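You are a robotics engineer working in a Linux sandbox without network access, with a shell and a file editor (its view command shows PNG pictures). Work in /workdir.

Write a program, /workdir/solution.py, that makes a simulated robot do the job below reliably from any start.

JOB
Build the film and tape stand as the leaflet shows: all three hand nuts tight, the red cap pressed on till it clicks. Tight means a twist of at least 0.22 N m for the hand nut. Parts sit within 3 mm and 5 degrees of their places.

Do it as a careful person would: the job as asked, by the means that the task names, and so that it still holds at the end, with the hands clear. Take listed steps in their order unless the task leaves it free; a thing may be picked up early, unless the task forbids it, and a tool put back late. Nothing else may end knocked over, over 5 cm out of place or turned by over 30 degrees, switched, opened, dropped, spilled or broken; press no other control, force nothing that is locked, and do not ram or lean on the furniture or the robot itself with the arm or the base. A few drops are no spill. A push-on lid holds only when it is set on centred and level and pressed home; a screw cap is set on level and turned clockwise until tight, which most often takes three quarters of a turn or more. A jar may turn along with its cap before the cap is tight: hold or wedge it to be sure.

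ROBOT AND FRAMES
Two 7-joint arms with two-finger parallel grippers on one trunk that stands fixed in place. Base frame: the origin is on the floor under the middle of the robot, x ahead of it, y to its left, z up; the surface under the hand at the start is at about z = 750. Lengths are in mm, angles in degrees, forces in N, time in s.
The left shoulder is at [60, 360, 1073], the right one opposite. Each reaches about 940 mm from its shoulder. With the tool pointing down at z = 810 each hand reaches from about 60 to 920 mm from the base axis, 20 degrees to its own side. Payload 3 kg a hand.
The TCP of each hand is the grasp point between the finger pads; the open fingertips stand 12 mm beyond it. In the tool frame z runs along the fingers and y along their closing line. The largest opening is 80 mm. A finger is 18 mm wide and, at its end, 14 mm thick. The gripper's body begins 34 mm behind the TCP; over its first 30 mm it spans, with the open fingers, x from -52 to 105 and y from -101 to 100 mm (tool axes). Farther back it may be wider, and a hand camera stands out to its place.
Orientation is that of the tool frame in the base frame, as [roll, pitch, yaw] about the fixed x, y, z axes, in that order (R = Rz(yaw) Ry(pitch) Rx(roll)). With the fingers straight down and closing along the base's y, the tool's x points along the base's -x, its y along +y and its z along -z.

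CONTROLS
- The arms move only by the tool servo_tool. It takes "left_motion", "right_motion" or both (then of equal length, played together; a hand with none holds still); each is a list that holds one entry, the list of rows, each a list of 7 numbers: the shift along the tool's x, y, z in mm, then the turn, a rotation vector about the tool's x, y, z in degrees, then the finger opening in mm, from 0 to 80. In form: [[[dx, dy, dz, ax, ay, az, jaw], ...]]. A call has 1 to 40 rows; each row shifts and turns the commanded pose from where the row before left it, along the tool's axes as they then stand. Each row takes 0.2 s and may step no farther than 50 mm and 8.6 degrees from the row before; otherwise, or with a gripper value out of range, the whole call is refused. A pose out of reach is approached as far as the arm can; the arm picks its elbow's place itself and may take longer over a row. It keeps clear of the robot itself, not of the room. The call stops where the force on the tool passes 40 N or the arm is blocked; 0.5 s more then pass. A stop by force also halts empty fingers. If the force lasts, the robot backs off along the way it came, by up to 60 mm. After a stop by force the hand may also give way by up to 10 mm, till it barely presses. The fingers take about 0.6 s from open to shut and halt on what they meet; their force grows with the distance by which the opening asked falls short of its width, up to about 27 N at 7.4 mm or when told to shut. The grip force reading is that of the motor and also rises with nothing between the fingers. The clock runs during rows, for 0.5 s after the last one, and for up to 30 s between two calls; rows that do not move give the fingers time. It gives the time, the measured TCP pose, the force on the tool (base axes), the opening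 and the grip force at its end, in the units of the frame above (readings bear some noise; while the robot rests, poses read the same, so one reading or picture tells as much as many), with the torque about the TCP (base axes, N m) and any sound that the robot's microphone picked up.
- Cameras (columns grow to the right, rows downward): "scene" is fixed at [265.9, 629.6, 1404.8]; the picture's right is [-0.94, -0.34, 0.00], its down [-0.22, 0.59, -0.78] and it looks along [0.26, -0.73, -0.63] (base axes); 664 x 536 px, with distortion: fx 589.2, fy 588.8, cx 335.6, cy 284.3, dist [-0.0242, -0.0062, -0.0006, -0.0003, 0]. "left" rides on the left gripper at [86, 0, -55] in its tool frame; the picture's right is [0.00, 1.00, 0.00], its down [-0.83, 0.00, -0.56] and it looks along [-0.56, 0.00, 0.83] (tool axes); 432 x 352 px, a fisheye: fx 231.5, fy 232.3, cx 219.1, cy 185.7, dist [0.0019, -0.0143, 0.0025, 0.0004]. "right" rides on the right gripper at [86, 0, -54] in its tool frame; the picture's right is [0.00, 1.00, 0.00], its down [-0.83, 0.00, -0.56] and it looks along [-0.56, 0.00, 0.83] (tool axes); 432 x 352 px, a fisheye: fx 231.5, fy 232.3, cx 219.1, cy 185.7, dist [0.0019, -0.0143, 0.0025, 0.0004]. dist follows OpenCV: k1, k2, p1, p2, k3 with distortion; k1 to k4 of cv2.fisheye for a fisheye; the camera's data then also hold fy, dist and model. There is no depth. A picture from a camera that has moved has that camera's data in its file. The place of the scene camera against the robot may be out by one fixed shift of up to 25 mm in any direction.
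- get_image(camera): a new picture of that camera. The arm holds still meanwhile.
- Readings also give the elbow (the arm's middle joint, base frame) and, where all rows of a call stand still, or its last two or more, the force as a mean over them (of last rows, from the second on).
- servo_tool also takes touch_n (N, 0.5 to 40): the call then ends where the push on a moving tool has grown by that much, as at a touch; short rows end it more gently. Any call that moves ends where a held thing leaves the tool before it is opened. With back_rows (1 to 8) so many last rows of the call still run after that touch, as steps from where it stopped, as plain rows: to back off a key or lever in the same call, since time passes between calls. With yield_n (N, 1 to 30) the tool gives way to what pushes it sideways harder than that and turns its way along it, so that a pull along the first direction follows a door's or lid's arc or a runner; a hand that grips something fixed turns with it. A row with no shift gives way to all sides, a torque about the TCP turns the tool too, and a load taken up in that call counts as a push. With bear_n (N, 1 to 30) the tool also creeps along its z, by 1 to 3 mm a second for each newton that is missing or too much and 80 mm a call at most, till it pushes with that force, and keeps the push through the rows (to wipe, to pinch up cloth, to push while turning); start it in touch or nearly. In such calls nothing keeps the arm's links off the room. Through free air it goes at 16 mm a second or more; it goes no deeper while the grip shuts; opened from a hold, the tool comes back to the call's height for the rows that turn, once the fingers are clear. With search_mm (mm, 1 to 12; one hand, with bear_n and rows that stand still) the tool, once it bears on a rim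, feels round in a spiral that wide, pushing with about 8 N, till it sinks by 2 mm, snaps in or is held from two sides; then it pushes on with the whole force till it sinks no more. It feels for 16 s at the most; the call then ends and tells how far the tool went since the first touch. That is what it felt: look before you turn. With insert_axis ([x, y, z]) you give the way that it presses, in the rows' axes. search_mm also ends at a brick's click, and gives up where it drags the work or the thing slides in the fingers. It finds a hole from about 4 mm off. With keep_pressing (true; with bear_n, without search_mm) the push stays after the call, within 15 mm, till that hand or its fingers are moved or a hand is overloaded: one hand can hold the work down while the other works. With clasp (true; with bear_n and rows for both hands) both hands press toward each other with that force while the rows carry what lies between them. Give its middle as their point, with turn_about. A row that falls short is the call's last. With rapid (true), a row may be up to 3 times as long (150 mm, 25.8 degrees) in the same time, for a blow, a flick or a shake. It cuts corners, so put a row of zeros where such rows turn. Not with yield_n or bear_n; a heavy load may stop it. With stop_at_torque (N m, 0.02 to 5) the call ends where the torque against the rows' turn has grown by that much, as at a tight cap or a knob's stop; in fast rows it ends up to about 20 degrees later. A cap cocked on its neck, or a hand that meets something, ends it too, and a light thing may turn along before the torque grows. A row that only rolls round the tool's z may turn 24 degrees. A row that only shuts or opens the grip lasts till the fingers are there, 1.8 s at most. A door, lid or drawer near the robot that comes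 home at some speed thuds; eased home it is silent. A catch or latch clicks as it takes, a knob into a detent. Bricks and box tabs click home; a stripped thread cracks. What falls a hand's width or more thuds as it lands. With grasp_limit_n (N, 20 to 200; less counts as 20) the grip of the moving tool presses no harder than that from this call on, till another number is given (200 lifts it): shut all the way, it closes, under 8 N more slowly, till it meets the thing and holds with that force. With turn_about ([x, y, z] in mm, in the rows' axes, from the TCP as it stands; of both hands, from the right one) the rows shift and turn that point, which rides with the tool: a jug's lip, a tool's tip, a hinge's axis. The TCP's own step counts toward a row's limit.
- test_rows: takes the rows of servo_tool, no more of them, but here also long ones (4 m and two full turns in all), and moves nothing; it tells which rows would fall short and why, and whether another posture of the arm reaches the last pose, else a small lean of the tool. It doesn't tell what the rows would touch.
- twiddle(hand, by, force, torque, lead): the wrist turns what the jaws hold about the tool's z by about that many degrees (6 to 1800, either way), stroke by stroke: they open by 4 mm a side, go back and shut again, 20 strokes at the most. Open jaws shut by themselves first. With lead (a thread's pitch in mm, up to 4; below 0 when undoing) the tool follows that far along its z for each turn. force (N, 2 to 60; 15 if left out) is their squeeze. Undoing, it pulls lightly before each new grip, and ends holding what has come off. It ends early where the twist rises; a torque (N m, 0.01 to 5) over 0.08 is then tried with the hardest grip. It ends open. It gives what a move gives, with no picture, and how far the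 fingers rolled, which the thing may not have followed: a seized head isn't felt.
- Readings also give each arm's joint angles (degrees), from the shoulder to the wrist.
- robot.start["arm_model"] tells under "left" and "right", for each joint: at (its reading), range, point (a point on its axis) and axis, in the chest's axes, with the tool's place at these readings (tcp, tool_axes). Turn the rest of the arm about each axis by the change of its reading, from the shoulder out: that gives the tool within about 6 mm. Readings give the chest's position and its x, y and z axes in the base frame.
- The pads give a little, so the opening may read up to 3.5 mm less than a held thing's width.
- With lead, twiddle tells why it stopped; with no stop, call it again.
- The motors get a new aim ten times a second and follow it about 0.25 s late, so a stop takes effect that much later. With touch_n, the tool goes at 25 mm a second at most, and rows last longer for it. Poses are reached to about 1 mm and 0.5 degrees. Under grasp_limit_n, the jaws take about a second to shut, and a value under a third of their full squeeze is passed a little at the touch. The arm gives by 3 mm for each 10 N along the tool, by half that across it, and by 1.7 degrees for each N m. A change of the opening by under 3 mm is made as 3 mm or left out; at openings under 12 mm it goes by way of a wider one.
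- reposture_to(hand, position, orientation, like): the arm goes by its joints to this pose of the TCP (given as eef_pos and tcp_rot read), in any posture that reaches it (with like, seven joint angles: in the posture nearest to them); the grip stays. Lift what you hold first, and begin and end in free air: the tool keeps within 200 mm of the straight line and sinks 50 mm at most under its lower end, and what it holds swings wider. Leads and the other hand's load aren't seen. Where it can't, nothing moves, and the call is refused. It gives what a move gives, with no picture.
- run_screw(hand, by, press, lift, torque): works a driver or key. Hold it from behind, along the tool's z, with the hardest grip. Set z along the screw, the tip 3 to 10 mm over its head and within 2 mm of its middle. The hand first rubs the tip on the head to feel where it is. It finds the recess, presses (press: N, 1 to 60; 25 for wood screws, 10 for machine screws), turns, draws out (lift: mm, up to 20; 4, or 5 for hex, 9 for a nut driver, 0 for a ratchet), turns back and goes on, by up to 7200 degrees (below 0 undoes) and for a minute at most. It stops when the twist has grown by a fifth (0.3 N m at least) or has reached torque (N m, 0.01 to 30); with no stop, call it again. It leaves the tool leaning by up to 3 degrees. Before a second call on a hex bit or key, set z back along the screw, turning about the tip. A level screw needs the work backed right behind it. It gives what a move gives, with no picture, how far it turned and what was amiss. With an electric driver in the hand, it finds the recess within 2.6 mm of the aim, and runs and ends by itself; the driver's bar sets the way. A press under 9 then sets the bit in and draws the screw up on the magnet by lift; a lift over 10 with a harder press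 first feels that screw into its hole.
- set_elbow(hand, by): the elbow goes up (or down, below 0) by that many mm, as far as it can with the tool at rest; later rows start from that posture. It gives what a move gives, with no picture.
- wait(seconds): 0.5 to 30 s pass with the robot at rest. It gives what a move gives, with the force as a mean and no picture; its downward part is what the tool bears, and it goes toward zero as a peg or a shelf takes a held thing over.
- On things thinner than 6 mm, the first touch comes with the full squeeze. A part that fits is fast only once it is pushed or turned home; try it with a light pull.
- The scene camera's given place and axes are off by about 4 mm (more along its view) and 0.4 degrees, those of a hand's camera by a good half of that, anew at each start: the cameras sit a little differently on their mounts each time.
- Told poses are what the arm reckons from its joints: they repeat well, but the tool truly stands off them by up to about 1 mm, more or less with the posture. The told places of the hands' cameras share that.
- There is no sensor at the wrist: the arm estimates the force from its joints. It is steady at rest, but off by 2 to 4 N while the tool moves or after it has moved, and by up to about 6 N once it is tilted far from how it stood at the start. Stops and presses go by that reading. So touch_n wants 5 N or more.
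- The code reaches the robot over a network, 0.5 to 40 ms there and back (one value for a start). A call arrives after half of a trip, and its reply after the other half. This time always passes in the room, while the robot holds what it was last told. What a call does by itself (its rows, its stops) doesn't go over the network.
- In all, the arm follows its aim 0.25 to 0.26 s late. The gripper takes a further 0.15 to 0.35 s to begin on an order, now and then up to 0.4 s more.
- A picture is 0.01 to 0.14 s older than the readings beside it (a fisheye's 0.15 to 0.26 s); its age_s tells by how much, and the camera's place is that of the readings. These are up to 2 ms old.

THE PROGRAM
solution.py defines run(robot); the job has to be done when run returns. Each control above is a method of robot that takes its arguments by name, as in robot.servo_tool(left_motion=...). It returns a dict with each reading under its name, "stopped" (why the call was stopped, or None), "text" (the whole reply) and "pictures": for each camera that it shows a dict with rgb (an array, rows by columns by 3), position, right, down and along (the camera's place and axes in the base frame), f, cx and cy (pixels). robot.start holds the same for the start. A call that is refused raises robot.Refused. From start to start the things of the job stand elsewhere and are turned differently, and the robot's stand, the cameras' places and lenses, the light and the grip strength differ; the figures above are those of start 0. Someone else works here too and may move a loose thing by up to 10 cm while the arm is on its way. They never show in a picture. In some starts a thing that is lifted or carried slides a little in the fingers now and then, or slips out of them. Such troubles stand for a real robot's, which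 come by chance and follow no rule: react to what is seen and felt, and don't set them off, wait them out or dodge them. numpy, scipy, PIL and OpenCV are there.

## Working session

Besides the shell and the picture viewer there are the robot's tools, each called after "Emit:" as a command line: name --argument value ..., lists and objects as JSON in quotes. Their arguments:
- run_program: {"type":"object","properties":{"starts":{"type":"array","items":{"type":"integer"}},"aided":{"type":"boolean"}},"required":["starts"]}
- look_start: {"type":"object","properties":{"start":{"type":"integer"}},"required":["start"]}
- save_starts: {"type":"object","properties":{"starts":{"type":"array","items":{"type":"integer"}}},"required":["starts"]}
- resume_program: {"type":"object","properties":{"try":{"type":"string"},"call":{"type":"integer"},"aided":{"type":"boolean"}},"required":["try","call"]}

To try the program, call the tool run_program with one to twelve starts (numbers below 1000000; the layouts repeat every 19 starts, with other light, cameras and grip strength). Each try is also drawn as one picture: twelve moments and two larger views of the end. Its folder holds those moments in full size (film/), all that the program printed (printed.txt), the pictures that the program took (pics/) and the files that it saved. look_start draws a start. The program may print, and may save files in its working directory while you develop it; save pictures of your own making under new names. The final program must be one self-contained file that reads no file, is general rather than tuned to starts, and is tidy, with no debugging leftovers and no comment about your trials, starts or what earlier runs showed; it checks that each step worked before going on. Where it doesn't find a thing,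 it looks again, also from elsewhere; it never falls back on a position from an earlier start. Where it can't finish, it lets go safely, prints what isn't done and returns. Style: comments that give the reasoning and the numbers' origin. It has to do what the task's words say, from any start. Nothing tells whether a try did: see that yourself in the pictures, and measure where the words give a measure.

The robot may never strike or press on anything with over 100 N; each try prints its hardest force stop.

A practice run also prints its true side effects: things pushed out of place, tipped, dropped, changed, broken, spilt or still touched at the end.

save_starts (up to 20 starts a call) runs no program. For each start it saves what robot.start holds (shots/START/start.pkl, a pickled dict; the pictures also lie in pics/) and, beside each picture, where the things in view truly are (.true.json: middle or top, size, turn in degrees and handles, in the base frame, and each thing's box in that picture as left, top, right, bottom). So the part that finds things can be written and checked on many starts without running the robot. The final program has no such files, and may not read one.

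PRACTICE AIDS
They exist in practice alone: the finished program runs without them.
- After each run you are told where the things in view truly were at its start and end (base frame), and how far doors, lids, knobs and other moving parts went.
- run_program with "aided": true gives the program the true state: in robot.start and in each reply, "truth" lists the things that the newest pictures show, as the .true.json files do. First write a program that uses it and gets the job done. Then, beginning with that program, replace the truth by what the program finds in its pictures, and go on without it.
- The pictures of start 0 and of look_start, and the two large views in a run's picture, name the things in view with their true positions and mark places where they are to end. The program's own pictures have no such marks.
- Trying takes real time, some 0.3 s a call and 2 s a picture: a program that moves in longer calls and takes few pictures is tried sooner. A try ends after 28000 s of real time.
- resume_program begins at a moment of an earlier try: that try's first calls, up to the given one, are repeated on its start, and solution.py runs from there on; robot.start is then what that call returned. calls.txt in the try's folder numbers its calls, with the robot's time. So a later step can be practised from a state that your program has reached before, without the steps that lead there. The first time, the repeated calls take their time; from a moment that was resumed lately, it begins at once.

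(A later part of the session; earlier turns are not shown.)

Emit:
run_program --starts '[58,59,63,71,74,75,80,85]' --aided true

```text
start 58: the program ran to its end; ended at 510 s after 242 calls; force stops 0; side effects: none; picture: runs/044_start58/film.png
truly, at the start (base frame, mm): tape hub middle [493.0, 206.0, 782.0], turned -170.0 degrees; clear tape roll middle [730.0, 335.0, 780.0], turned -88.0 degrees; cover disc middle [468.0, -286.0, 763.0], turned -68.0 degrees; tape hub middle [491.0, 345.0, 782.0], turned -58.0 degrees; red tape roll middle [718.0, 196.0, 780.0], turned -90.0 degrees; cover disc middle [563.0, -409.0, 765.0], turned -90.0 degrees; brake pad middle [760.0, -265.0, 760.0], turned -90.0 degrees; film seat middle [880.0, -357.0, 760.0], turned 73.0 degrees; black film roll middle [665.0, -454.0, 806.0], turned -159.0 degrees; film cone middle [703.0, -175.0, 772.0], turned 89.0 degrees; brass spacer middle [675.0, 57.0, 763.0], turned 80.0 degrees; film guide middle [763.0, -340.0, 806.0], turned -90.0 degrees; pin cap middle [755.0, -140.0, 764.0], turned 13.0 degrees; hand nut middle [733.0, 76.0, 764.0], turned 76.0 degrees; hand nut middle [692.0, -45.0, 764.0], turned 80.0 degrees; hand nut middle [687.0, -102.0, 764.0], turned 133.0 degrees
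truly, at the end (base frame, mm): 
[0] ! drop black film roll [  56. -346.] 774 40
[0] ! found black film roll m=[ 664.1 -375.5  783. ] ax=[54.9 16.5] r=1.09 90 {(664.0, -376.0, 784.0): 90}
[0] ! held 78 {(664.0, -375.0, 833.0): 90}
[0] ! found black film roll m=[404.   30.8 778. ] ax=[  4.4 -57.1] r=1.02 90 {(403.0, 31.0, 778.0): 90}
[0] ! held 47 {(403.0, 31.0, 827.0): 90}
[0] ! found black film roll m=[359.6 -39.4 801. ] ax=[0.2 0.1] r=0.00 0 {(359.0, -38.0, 823.0): 179}
[0] ! held 0 {(359.0, -39.0, 848.0): 180}
[0] ! OK
[0] ! drop brass spacer [-138.  337.] 802 60
[0] ! found brass spacer m=[414.7 295.5 759.3] ax=[ -2.8 -57.2] r=1.16 89 {}
[0] ! held 57 {}
[0] ! found brass spacer m=[384.6 116.9 756.9] ax=[-0.  0.] r=1.25 0 {}
[0] ! held 0 {}
[0] ! OK
[0] END t 510.0 calls 242 pics 90 cpu 82

start 59: the program ran to its end; ended at 419 s after 193 calls; force stops 0; side effects: none; picture: runs/044_start59/film.png
truly, at the start (base frame, mm): tape hub middle [584.0, 320.0, 782.0], turned 12.0 degrees; clear tape roll middle [768.0, 378.0, 780.0], turned -90.0 degrees; cover disc middle [522.0, -226.0, 763.0], turned -3.0 degrees; tape hub middle [569.0, 456.0, 781.0], turned 26.0 degrees; red tape roll middle [768.0, 246.0, 780.0], turned -90.0 degrees; cover disc middle [613.0, -359.0, 765.0], turned -90.0 degrees; brake pad middle [851.0, -372.0, 759.0], turned 91.0 degrees; film seat middle [733.0, -295.0, 766.0], turned -90.0 degrees; black film roll middle [739.0, -398.0, 806.0], turned 172.0 degrees; film cone middle [723.0, -208.0, 772.0], turned -90.0 degrees; brass spacer middle [769.0, -137.0, 763.0], turned 44.0 degrees; film guide middle [813.0, -290.0, 806.0], turned -90.0 degrees; pin cap middle [791.0, -87.0, 764.0], turned -161.0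 degrees; hand nut middle [802.0, 37.0, 764.0], turned -159.0 degrees; hand nut middle [765.0, -39.0, 764.0], turned -134.0 degrees; hand nut middle [797.0, 120.0, 764.0], turned 15.0 degrees
truly, at the end (base frame, mm): tape hub middle [584.0, 320.0, 782.0], turned 12.0 degrees; clear tape roll middle [768.0, 378.0, 780.0], turned -90.0 degrees; cover disc middle [522.0, -226.0, 763.0], turned -3.0 degrees; tape hub middle [569.0, 456.0, 781.0], turned 26.0 degrees; red tape roll middle [768.0, 246.0, 780.0], turned -90.0 degrees; cover disc middle [613.0, -359.0, 765.0], turned -90.0 degrees; brake pad middle [851.0, -372.0, 759.0], turned 91.0 degrees; film seat middle [733.0, -295.0, 766.0], turned -90.0 degrees; black film roll middle [412.0, 11.0, 800.0], turned -135.0 degrees; film cone middle [412.0, 172.0, 766.0], turned -34.0 degrees; brass spacer middle [769.0, -137.0, 763.0], turned 44.0 degrees; film guide middle [813.0, -290.0, 806.0], turned -90.0 degrees; pin cap middle [791.0, -87.0, 764.0], turned -161.0 degrees; hand nut middle [802.0, 37.0, 764.0], turned -159.0 degrees; hand nut middle [765.0, -39.0, 764.0], turned -134.0 degrees; hand nut middle [797.0, 120.0, 764.0], turned 15.0 degrees
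[0] ! drop black film roll [-152.  159.] 774 40
[0] ! found black film roll m=[439.3 108.1 777.1] ax=[  1.1 -57.3] r=1.02 90 {(440.0, 108.0, 778.0): 90}
[0] ! held 47 {(439.0, 109.0, 826.0): 90}
[0] ! found black film roll m=[410.5  10.7 800.8] ax=[0.1 0.1] r=0.00 0 {(412.0, 12.0, 823.0): 2}
[0] ! held 0 {(411.0, 11.0, 848.0): 0}
[0] ! OK
[0] ! drop film cone [ 36. 151.] 796 2
[0] ! found film cone m=[659.  160.2 782.6] ax=[0.4 0.1] r=1.16 0 {(660.0, 160.0, 782.0): 0}
[0] ! held 0 {(660.0, 160.0, 833.0): 0}
[0] ! OK
[0] END t 419.0 calls 193 pics 74 cpu 80

start 63: the program ran to its end; ended at 1152 s after 510 calls; force stops 0; side effects: none; picture: runs/044_start63/film.png
truly, at the start (base frame, mm): tape hub middle [476.0, 307.0, 782.0], turned -26.0 degrees; clear tape roll middle [652.0, 454.0, 780.0], turned -76.0 degrees; cover disc middle [502.0, -181.0, 765.0], turned -177.0 degrees; tape hub middle [502.0, 464.0, 782.0], turned -60.0 degrees; red tape roll middle [656.0, 302.0, 780.0], turned 15.0 degrees; cover disc middle [513.0, -309.0, 765.0], turned -90.0 degrees; brake pad middle [811.0, -283.0, 754.0], turned -175.0 degrees; film seat middle [614.0, -249.0, 766.0], turned -175.0 degrees; black film roll middle [626.0, -354.0, 806.0], turned -114.0 degrees; film cone middle [623.0, -158.0, 772.0], turned -90.0 degrees; brass spacer middle [629.0, 1.0, 763.0], turned 56.0 degrees; film guide middle [713.0, -240.0, 806.0], turned -90.0 degrees; pin cap middle [621.0, 168.0, 764.0], turned -19.0 degrees; hand nut middle [690.0, 136.0, 764.0], turned 33.0 degrees; hand nut middle [672.0, 66.0, 764.0], turned 172.0 degrees; hand nut middle [717.0, -22.0, 764.0], turned 159.0 degrees
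truly, at the end (base frame, mm): tape hub middle [476.0, 307.0, 782.0], turned -26.0 degrees; clear tape roll middle [652.0, 454.0, 780.0], turned -76.0 degrees; cover disc middle [502.0, -181.0, 765.0], turned -177.0 degrees; tape hub middle [502.0, 464.0, 782.0], turned -60.0 degrees; red tape roll middle [656.0, 302.0, 780.0], turned 15.0 degrees; cover disc middle [513.0, -309.0, 765.0], turned -90.0 degrees; brake pad middle [811.0, -283.0, 754.0], turned -175.0 degrees; film seat middle [614.0, -249.0, 766.0], turned -175.0 degrees; black film roll middle [626.0, -354.0, 806.0], turned -114.0 degrees; film cone middle [623.0, -158.0, 772.0], turned -90.0 degrees; brass spacer middle [629.0, 1.0, 763.0], turned 56.0 degrees; film guide middle [395.0, 234.0, 760.0], turned -139.0 degrees; pin cap middle [332.0, 59.0, 759.0], turned 120.0 degrees; hand nut middle [690.0, 136.0, 764.0], turned 33.0 degrees; hand nut middle [672.0, 66.0, 764.0], turned 172.0 degrees; hand nut middle [717.0, -22.0, 764.0], turned 159.0 degrees
[0] ! drop film guide [-110.  161.] 774 40
[0] ! found film guide m=[395.2 233.6 760.1] ax=[-37.6  43.3] r=1.15 90 {(395.0, 234.0, 760.0): 90}
[0] the right hand does not reach its goal
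[0] ! found film guide m=[395.  233.6 760. ] ax=[ 37.4 -43.4] r=1.15 90 {(395.0, 234.0, 760.0): 90}
[0] the right hand does not reach its goal
[0] ! found film guide m=[395.  233.7 760. ] ax=[ 37.5 -43.3] r=1.15 90 {(395.0, 234.0, 760.0): 90}
[0] the right hand does not reach its goal
[0] ! found film guide m=[395.1 233.6 760.2] ax=[-37.5  43.4] r=1.16 90 {(395.0, 234.0, 760.0): 90}
[0] the right hand does not reach its goal
[0] ! found film guide m=[395.1 233.8 760.1] ax=[-37.5  43.3] r=1.15 90 {(395.0, 234.0, 760.0): 90}
[0] the right hand does not reach its goal
[0] ! drop pin cap [-155.  333.] 797 60
[0] ! found pin cap m=[363.5 370.  758.7] ax=[ 47.6 -31.6] r=1.10 85 {(365.0, 370.0, 759.0): 87}
[0] ! held 61 {(365.0, 370.0, 809.0): 87}
[0] ! found pin cap m=[328.9  95.6 758.8] ax=[ -1.  -57.2] r=1.16 86 {(329.0, 95.0, 759.0): 87}
[0] ! held 47 {(331.0, 95.0, 809.0): 87}
[0] ! found pin cap m=[335.5  58.  757.1] ax=[-0.  0.] r=1.13 180 {(334.0, 58.0, 759.0): 0}
[0] ! held 141 {(334.0, 57.0, 808.0): 0}
[0] ! found pin cap m=[333.9  56.3 757.4] ax=[ 0. -0.] r=1.10 180 {(334.0, 56.0, 759.0): 0}
[0] ! held 141 {(334.0, 57.0, 808.0): 0}
[0] ! found pin cap m=[333.2  57.1 757.3] ax=[-0.  0.] r=1.19 0 {(333.0, 57.0, 759.0): 0}
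[0] ! held 0 {(332.0, 56.0, 808.0): 0}
[0] ! OK
[0] END t 1151.5 calls 510 pics 192 cpu 204

start 71: the program ran to its end; ended at 909 s after 427 calls; force stops 0; side effects: none; picture: runs/044_start71/film.png
truly, at the start (base frame, mm): tape hub middle [523.0, 200.0, 782.0], turned -90.0 degrees; clear tape roll middle [733.0, 327.0, 780.0], turned 166.0 degrees; cover disc middle [513.0, -285.0, 765.0], turned -90.0 degrees; tape hub middle [439.0, 321.0, 782.0], turned 100.0 degrees; red tape roll middle [668.0, 196.0, 780.0], turned -90.0 degrees; cover disc middle [514.0, -454.0, 765.0], turned 96.0 degrees; brake pad middle [637.0, -357.0, 760.0], turned -109.0 degrees; film seat middle [788.0, -404.0, 760.0], turned -119.0 degrees; black film roll middle [669.0, -485.0, 804.0], turned 95.0 degrees; film cone middle [644.0, -220.0, 772.0], turned -90.0 degrees; brass spacer middle [616.0, 23.0, 763.0], turned -10.0 degrees; film guide middle [713.0, -340.0, 806.0], turned -90.0 degrees; pin cap middle [668.0, -39.0, 764.0], turned 100.0 degrees; hand nut middle [633.0, 105.0, 764.0], turned -90.0 degrees; hand nut middle [703.0, 100.0, 764.0], turned -90.0 degrees; hand nut middle [646.0, -79.0, 764.0], turned 180.0 degrees
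truly, at the end (base frame, mm): tape hub middle [523.0, 200.0, 782.0], turned -90.0 degrees; clear tape roll middle [733.0, 327.0, 780.0], turned 166.0 degrees; cover disc middle [513.0, -285.0, 765.0], turned -90.0 degrees; tape hub middle [439.0, 321.0, 782.0], turned 100.0 degrees; red tape roll middle [668.0, 196.0, 780.0], turned -90.0 degrees; cover disc middle [514.0, -454.0, 765.0], turned 96.0 degrees; brake pad middle [637.0, -357.0, 760.0], turned -109.0 degrees; film seat middle [788.0, -404.0, 760.0], turned -119.0 degrees; black film roll middle [669.0, -485.0, 804.0], turned 95.0 degrees; film cone middle [644.0, -220.0, 772.0], turned -90.0 degrees; brass spacer middle [329.0, -41.0, 757.0], turned -116.0 degrees; film guide middle [382.0, -180.0, 760.0], turned 2.0 degrees; pin cap middle [668.0, -39.0, 764.0], turned 100.0 degrees; hand nut middle [633.0, 105.0, 764.0], turned -90.0 degrees; hand nut middle [703.0, 100.0, 764.0], turned -90.0 degrees; hand nut middle [646.0, -79.0, 764.0], turned 180.0 degrees
[0] ! drop film guide [-142. -177.] 774 40
[0] ! found film guide m=[ 382.6 -179.5  760.3] ax=[-2.1 57.3] r=1.19 90 {(382.0, -180.0, 760.0): 90}
[0] the left hand does not reach its goal
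[0] ! found film guide m=[ 382.8 -179.6  759.8] ax=[-2.1 57.3] r=1.20 90 {(382.0, -180.0, 760.0): 90}
[0] the left hand does not reach its goal
[0] ! found film guide m=[ 382.8 -179.5  759.7] ax=[  2.1 -57.3] r=1.20 90 {(382.0, -180.0, 760.0): 90}
[0] the left hand does not reach its goal
[0] ! found film guide m=[ 382.6 -179.6  759.9] ax=[-2.  57.3] r=1.20 90 {(382.0, -180.0, 760.0): 90}
[0] the left hand does not reach its goal
[0] ! found film guide m=[ 382.8 -179.4  760. ] ax=[-2.1 57.3] r=1.21 90 {(382.0, -180.0, 760.0): 90}
[0] the left hand does not reach its goal
[0] ! drop brass spacer [-124.  222.] 796 60
[0] ! found brass spacer m=[404.  172.6 758.6] ax=[ 54.8 -16.7] r=1.11 88 {(404.0, 173.0, 759.0): 90}
[0] ! held 57 {(405.0, 174.0, 810.0): 91}
[0] ! found brass spacer m=[331.7 -36.7 756.5] ax=[-0.  0.] r=1.27 0 {(332.0, -36.0, 757.0): 0}
[0] ! held 0 {(331.0, -36.0, 807.0): 0}
[0] ! OK
[0] END t 908.9 calls 427 pics 165 cpu 127

start 74: the program ran to its end; ended at 465 s after 225 calls; force stops 0; side effects: none; picture: runs/044_start74/film.png
truly, at the start (base frame, mm): tape hub middle [427.0, 93.0, 781.0], turned 177.0 degrees; clear tape roll middle [668.0, 228.0, 780.0], turned -90.0 degrees; cover disc middle [513.0, -385.0, 765.0], turned -90.0 degrees; tape hub middle [451.0, 267.0, 782.0], turned 116.0 degrees; red tape roll middle [668.0, 96.0, 780.0], turned -90.0 degrees; cover disc middle [507.0, -544.0, 765.0], turned 114.0 degrees; brake pad middle [809.0, -477.0, 754.0], turned 26.0 degrees; film seat middle [633.0, -445.0, 766.0], turned -90.0 degrees; black film roll middle [611.0, -567.0, 806.0], turned -4.0 degrees; film cone middle [623.0, -358.0, 772.0], turned -90.0 degrees; brass spacer middle [622.0, -165.0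, 763.0], turned 71.0 degrees; film guide middle [713.0, -440.0, 806.0], turned -90.0 degrees; pin cap middle [724.0, -123.0, 764.0], turned -110.0 degrees; hand nut middle [708.0, -171.0, 764.0], turned -141.0 degrees; hand nut middle [662.0, -230.0, 764.0], turned -69.0 degrees; hand nut middle [671.0, -22.0, 764.0], turned 178.0 degrees
truly, at the end (base frame, mm): tape hub middle [427.0, 93.0, 781.0], turned 177.0 degrees; clear tape roll middle [668.0, 228.0, 780.0], turned -90.0 degrees; cover disc middle [513.0, -385.0, 765.0], turned -90.0 degrees; tape hub middle [451.0, 267.0, 782.0], turned 116.0 degrees; red tape roll middle [668.0, 96.0, 780.0], turned -90.0 degrees; cover disc middle [507.0, -544.0, 765.0], turned 114.0 degrees; brake pad middle [809.0, -477.0, 754.0], turned 26.0 degrees; film seat middle [633.0, -445.0, 766.0], turned -90.0 degrees; black film roll middle [309.0, -139.0, 800.0], turned -52.0 degrees; film cone middle [623.0, -358.0, 772.0], turned -90.0 degrees; brass spacer middle [329.0, -300.0, 757.0], turned -179.0 degrees; film guide middle [713.0, -440.0, 806.0], turned -90.0 degrees; pin cap middle [724.0, -123.0, 764.0], turned -110.0 degrees; hand nut middle [708.0, -171.0, 764.0], turned -141.0 degrees; hand nut middle [662.0, -230.0, 764.0], turned -69.0 degrees; hand nut middle [671.0, -22.0, 764.0], turned 178.0 degrees
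[0] ! drop black film roll [-125. -216.] 774 40
[0] ! found black film roll m=[ 357.7 -309.9  776.6] ax=[ 20.7 -53.4] r=1.13 90 {(357.0, -310.0, 778.0): 90}
[0] ! held 47 {(357.0, -310.0, 826.0): 90}
[0] ! found black film roll m=[ 310.3 -140.3  799.5] ax=[0.  0.6] r=0.00 1 {(310.0, -140.0, 826.0): 0}
[0] ! held 0 {(310.0, -141.0, 849.0): 0}
[0] ! OK
[0] ! drop brass spacer [-41. 302.] 798 59
[0] ! found brass spacer m=[494.6 163.2 765. ] ax=[ 42.7 -38.3] r=1.18 90 {(496.0, 164.0, 765.0): 90}
[0] ! held 50 {(490.0, 157.0, 816.0): 90}
[0] ! found brass spacer m=[ 326.8 -299.6  756.2] ax=[-0. -0.] r=1.20 0 {(326.0, -299.0, 757.0): 0}
[0] ! held 0 {(327.0, -300.0, 806.0): 0}
[0] ! OK
[0] END t 465.2 calls 225 pics 85 cpu 67

start 75: the program ran to its end; ended at 495 s after 249 calls; force stops 0; side effects: none; picture: runs/044_start75/film.png
truly, at the start (base frame, mm): tape hub middle [523.0, 200.0, 782.0], turned -90.0 degrees; clear tape roll middle [757.0, 349.0, 779.0], turned 103.0 degrees; cover disc middle [513.0, -285.0, 765.0], turned -90.0 degrees; tape hub middle [508.0, 384.0, 782.0], turned 104.0 degrees; red tape roll middle [668.0, 196.0, 780.0], turned -90.0 degrees; cover disc middle [513.0, -409.0, 765.0], turned -90.0 degrees; brake pad middle [824.0, -346.0, 754.0], turned 65.0 degrees; film seat middle [627.0, -271.0, 766.0], turned 61.0 degrees; black film roll middle [763.0, -434.0, 804.0], turned 145.0 degrees; film cone middle [708.0, -112.0, 772.0], turned -74.0 degrees; brass spacer middle [616.0, -44.0, 763.0], turned 150.0 degrees; film guide middle [713.0, -340.0, 806.0], turned -90.0 degrees; pin cap middle [722.0, -27.0, 764.0], turned 18.0 degrees; hand nut middle [675.0, -26.0, 764.0], turned -14.0 degrees; hand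 nut middle [662.0, 93.0, 764.0], turned -97.0 degrees; hand nut middle [637.0, -183.0, 764.0], turned -143.0 degrees
truly, at the end (base frame, mm): 
[0] ! drop film guide [-156. -283.] 774 40
[0] ! found film guide m=[ 358.6 -362.1  759.5] ax=[-5.3 57.1] r=1.14 90 {(359.0, -361.0, 760.0): 90}
[0] ! held 51 {(359.0, -361.0, 814.0): 90}
[0] ! found film guide m=[325.2 -41.7 799.2] ax=[-0.3  0.1] r=0.00 0 {(326.0, -41.0, 826.0): 179}
[0] ! held 1 {(326.0, -41.0, 854.0): 179}
[0] ! OK
[0] ! drop pin cap [-125. -273.] 795 60
[0] ! found pin cap m=[ 434.1 -470.2  758.3] ax=[54.6 17. ] r=1.06 87 {}
[0] ! held 55 {}
[0] ! found pin cap m=[ 326.6 -235.5  758. ] ax=[ 2.2 57. ] r=1.14 84 {}
[0] ! held 45 {}
[0] ! found pin cap m=[330.4  81.  756.9] ax=[0. 0.] r=1.13 0 {}
[0] ! held 0 {}
[0] ! OK
[0] END t 494.6 calls 249 pics 91 cpu 72

start 80: the program ran to its end; ended at 442 s after 209 calls; force stops 0; side effects: none; picture: runs/044_start80/film.png
truly, at the start (base frame, mm): tape hub middle [523.0, 200.0, 782.0], turned -90.0 degrees; clear tape roll middle [721.0, 335.0, 780.0], turned -21.0 degrees; cover disc middle [513.0, -285.0, 765.0], turned -90.0 degrees; tape hub middle [454.0, 400.0, 781.0], turned 78.0 degrees; red tape roll middle [685.0, 194.0, 780.0], turned -171.0 degrees; cover disc middle [513.0, -409.0, 765.0], turned -90.0 degrees; brake pad middle [653.0, -339.0, 760.0], turned 17.0 degrees; film seat middle [737.0, -412.0, 766.0], turned -9.0 degrees; black film roll middle [612.0, -463.0, 806.0], turned 62.0 degrees; film cone middle [623.0, -258.0, 772.0], turned -90.0 degrees; brass spacer middle [661.0, -11.0, 763.0], turned -103.0 degrees; film guide middle [713.0, -340.0, 806.0], turned -90.0 degrees; pin cap middle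 [718.0, -150.0, 764.0], turned -40.0 degrees; hand nut middle [709.0, -16.0, 764.0], turned 133.0 degrees; hand nut middle [714.0, -83.0, 764.0], turned 127.0 degrees; hand nut middle [630.0, -162.0, 764.0], turned -107.0 degrees
truly, at the end (base frame, mm): tape hub middle [523.0, 200.0, 782.0], turned -90.0 degrees; clear tape roll middle [721.0, 335.0, 780.0], turned -21.0 degrees; cover disc middle [513.0, -285.0, 765.0], turned -90.0 degrees; tape hub middle [454.0, 400.0, 781.0], turned 78.0 degrees; red tape roll middle [685.0, 194.0, 780.0], turned -171.0 degrees; cover disc middle [513.0, -409.0, 765.0], turned -90.0 degrees; brake pad middle [653.0, -339.0, 760.0], turned 17.0 degrees; film seat middle [737.0, -412.0, 766.0], turned -9.0 degrees; black film roll middle [309.0, -41.0, 800.0], turned -6.0 degrees; film cone middle [623.0, -258.0, 772.0], turned -90.0 degrees; brass spacer middle [661.0, -11.0, 763.0], turned -103.0 degrees; film guide middle [713.0, -340.0, 806.0], turned -90.0 degrees; pin cap middle [718.0, -150.0, 764.0], turned -40.0 degrees; hand nut middle [709.0, -16.0, 764.0], turned 133.0 degrees; hand nut middle [714.0, -83.0, 764.0], turned 127.0 degrees; hand nut middle [320.0, 120.0, 758.0], turned -129.0 degrees
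[0] ! drop black film roll [-116. -121.] 773 40
[0] ! found black film roll m=[ 356.3 -141.6  777.1] ax=[ 39.1 -41.9] r=1.08 90 {(357.0, -142.0, 778.0): 90}
[0] ! held 47 {(356.0, -143.0, 826.0): 90}
[0] ! found black film roll m=[308.5 -40.6 800.3] ax=[-0.  -0.3] r=0.00 0 {(309.0, -42.0, 823.0): 1}
[0] ! held 0 {(309.0, -41.0, 849.0): 0}
[0] ! OK
[0] ! drop hand nut [ 36. 122.] 794 10
[0] ! found hand nut m=[539.8  92.1 774.1] ax=[-0. -0.] r=1.00 0 {(709.0, -16.0, 764.0): 0, (714.0, -83.0, 764.0): 0, (540.0, 92.0, 774.0): 0}
[0] ! held 26 {(709.0, -16.0, 764.0): 0, (714.0, -83.0, 764.0): 0, (539.0, 91.0, 824.0): 0}
[0] ! found hand nut m=[321.2 121.3 757.5] ax=[0.3 0.1] r=0.00 0 {(709.0, -16.0, 764.0): 0, (714.0, -83.0, 764.0): 0, (320.0, 121.0, 785.0): 0}
[0] ! held 0 {(709.0, -16.0, 764.0): 0, (714.0, -83.0, 764.0): 0, (320.0, 121.0, 808.0): 0}
[0] ! OK
[0] END t 441.9 calls 209 pics 77 cpu 114

start 85: the program ran to its end; ended at 344 s after 142 calls; force stops 0; side effects: none; picture: runs/044_start85/film.png
truly, at the start (base frame, mm): tape hub middle [523.0, 150.0, 782.0], turned -90.0 degrees; clear tape roll middle [723.0, 293.0, 780.0], turned 40.0 degrees; cover disc middle [513.0, -335.0, 765.0], turned -90.0 degrees; tape hub middle [489.0, 328.0, 782.0], turned 45.0 degrees; red tape roll middle [668.0, 146.0, 780.0], turned -90.0 degrees; cover disc middle [513.0, -459.0, 765.0], turned -90.0 degrees; brake pad middle [710.0, -315.0, 760.0], turned -90.0 degrees; film seat middle [813.0, -439.0, 760.0], turned -156.0 degrees; black film roll middle [652.0, -500.0, 806.0], turned 13.0 degrees; film cone middle [703.0, -93.0, 772.0], turned 159.0 degrees; brass spacer middle [703.0, -196.0, 763.0], turned -94.0 degrees; film guide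 middle [713.0, -390.0, 806.0], turned -90.0 degrees; pin cap middle [643.0, -85.0, 764.0], turned -103.0 degrees; hand nut middle [637.0, 34.0, 764.0], turned 61.0 degrees; hand nut middle [694.0, 7.0, 764.0], turned 71.0 degrees; hand nut middle [623.0, -230.0, 764.0], turned 19.0 degrees
truly, at the end (base frame, mm): tape hub middle [523.0, 150.0, 782.0], turned -90.0 degrees; clear tape roll middle [723.0, 293.0, 780.0], turned 40.0 degrees; cover disc middle [513.0, -335.0, 765.0], turned -90.0 degrees; tape hub middle [489.0, 328.0, 782.0], turned 45.0 degrees; red tape roll middle [668.0, 146.0, 780.0], turned -90.0 degrees; cover disc middle [513.0, -459.0, 765.0], turned -90.0 degrees; brake pad middle [710.0, -315.0, 760.0], turned -90.0 degrees; film seat middle [312.0, -169.0, 760.0], turned -174.0 degrees; black film roll middle [371.0, -5.0, 778.0], turned -65.0 degrees; film cone middle [703.0, -93.0, 772.0], turned 159.0 degrees; brass spacer middle [703.0, -196.0, 763.0], turned -94.0 degrees; film guide middle [713.0, -390.0, 806.0], turned -90.0 degrees; pin cap middle [643.0, -85.0, 764.0], turned -103.0 degrees; hand nut middle [637.0, 34.0, 764.0], turned 61.0 degrees; hand nut middle [694.0, 7.0, 764.0], turned 71.0 degrees; hand nut middle [623.0, -230.0, 764.0], turned 19.0 degrees
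[0] the right hand does not reach its goal
[0] ! drop film seat [35. 88.] 796 13
[0] ! found film seat m=[558.4  -2.  776.5] ax=[ 0.1 -0.1] r=1.14 0 {(557.0, -3.0, 776.0): 0}
[0] ! held 0 {(558.0, -3.0, 829.0): 0}
[0] ! OK
[0] END t 343.9 calls 142 pics 52 cpu 92
```

```bash
cd /workdir && grep -h -m4 "JOINTS" runs/044_start63/log.txt runs/044_start71/log.txt runs/044_start85/log.txt | cut -c1-330; grep "anyway.*cap" runs/044_start63/log.txt runs/044_start75/log.txt | cut -c1-200; grep -c reposture runs/044*/log.txt
```

```text
    JOINTS [53.9, 37.8, 24.8, 75.8, -50.2, 91.0, 17.6] ['right hand out of reach, approached as far as the arm can: row 3 (row 3: the arm would meet the other arm; short by 4.0 mm and 0.0 degrees)']
    JOINTS [11.3, 26.6, 65.0, 100.0, -47.8, 91.9, -16.3] ['right hand out of reach, approached as far as the arm can: row 25 (row 25: the arm would meet the other arm; short by 9.0 mm and 2.0 degrees)']
    JOINTS [27.8, 19.8, 41.7, 97.7, -36.6, 83.7, -11.9] ['right hand out of reach, approached as far as the arm can: row 16 (row 16: the arm would meet the other arm; short by 21.0 mm and 7.0 degrees)']
    JOINTS [14.0, 29.5, 64.9, 97.0, -49.9, 94.5, -16.8] ['right hand out of reach, approached as far as the arm can: row 26 (row 26: the arm would meet the other arm; short by 21.0 mm and 5.0 degrees)']
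    JOINTS [26.6, 33.0, 47.1, 80.7, -30.7, 103.9, -2.3] ['left hand out of reach, approached as far as the arm can: row 14 (row 14: the arm would meet the other arm; short by 32.0 mm and 5.0 degrees)']
    JOINTS [31.4, 33.1, 40.6, 77.5, -28.5, 102.6, -0.3] ['left hand out of reach, approached as far as the arm can: row 17 (row 17: the arm would meet the other arm; short by 21.0 mm and 5.0 degrees)']
    JOINTS [21.9, 39.7, 57.6, 77.6, -37.7, 108.3, 1.0] ['left hand out of reach, approached as far as the arm can: row 14 (row 14: the arm would meet the other arm; short by 27.0 mm and 4.0 degrees)']
    JOINTS [33.5, 33.9, 39.2, 75.5, -28.5, 103.8, -2.0] ['left hand out of reach, approached as far as the arm can: row 17 (row 17: the arm would meet the other arm; short by 17.0 mm and 4.0 degrees)']
    JOINTS [32.8, 28.7, 26.9, 106.4, -31.9, 69.4, 23.2] ['right hand out of reach, approached as far as the arm can: row 1 (row 1: the arm would meet the other arm; short by 8.0 mm and 5.0 degrees)']
    JOINTS [32.9, 29.1, 27.0, 105.9, -32.0, 70.2, 22.7] ['right hand out of reach, approached as far as the arm can: row 1 (row 1: the arm would meet the other arm; short by 7.0 mm and 5.0 degrees)']
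    JOINTS [32.9, 29.2, 27.0, 105.9, -32.0, 70.2, 22.7] ['right hand out of reach, approached as far as the arm can: row 1 (row 1: the arm would meet the other arm; short by 20.0 mm and 0.0 degrees)']
runs/044_start63/log.txt:  anyway v[150, 151, 152, 153, 154] [365.1 370.6 759.2] -> pin cap m=[363.5 370.  758.7] ax=[ 47.6 -31.6] r=1.10 t85 e170
runs/044_start63/log.txt:  anyway v[158, 159, 160, 161, 162] [328.9  93.4 758.2] -> pin cap m=[328.9  95.6 758.8] ax=[ -1.  -57.2] r=1.16 t86 e174
runs/044_start63/log.txt:  anyway v[166, 167, 168, 169, 170] [328.4  62.5 760.7] -> pin cap m=[335.5  58.  757.1] ax=[-0.  0.] r=1.13 t180 e191
runs/044_start63/log.txt:  anyway v[176, 177, 178, 179, 180] [335.1  56.7 758.9] -> pin cap m=[333.9  56.3 757.4] ax=[ 0. -0.] r=1.10 t180 e186
runs/044_start63/log.txt:  anyway v[184, 185, 186, 187, 188] [333.6  57.5 757.3] -> pin cap m=[333.2  57.1 757.3] ax=[-0.  0.] r=1.19 t0 e187
runs/044_start75/log.txt:  anyway v[67, 68, 69, 70, 71] [ 434.  -469.9  759.8] -> pin cap m=[ 434.1 -470.2  758.3] ax=[54.6 17. ] r=1.06 t87 e164
runs/044_start75/log.txt:  anyway v[75, 76, 77, 78, 79] [ 327.1 -233.9  757. ] -> pin cap m=[ 326.6 -235.5  758. ] ax=[ 2.2 57. ] r=1.14 t84 e168
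runs/044_start75/log.txt:  anyway v[83, 84, 85, 86, 87] [323.6  77.  760.8] -> pin cap m=[330.4  81.  756.9] ax=[0. 0.] r=1.13 t0 e166
runs/044_start58/log.txt:3
runs/044_start59/log.txt:2
runs/044_start63/log.txt:14
runs/044_start71/log.txt:11
runs/044_start74/log.txt:2
runs/044_start75/log.txt:3
runs/044_start80/log.txt:2
runs/044_start85/log.txt:3
```

```bash
cd /workdir && wc -l src/*.py && ls dev
```

```text
   48 src/a_head.py
   82 src/b_kit.py
  251 src/c_view.py
  123 src/d_base.py
  224 src/e_parts.py
   82 src/e_stray.py
  202 src/f_hand.py
  275 src/g_plan.py
  618 src/h_job.py
 1905 total
build.py
collect.py
debug_tail.py
ed.py
exp.py
fd.py
geo.py
lg
lib.py
mot.py
plan.py
planall.py
planfall.py
py
rv.py
sheet.py
show.py
side.py
stats.py
```

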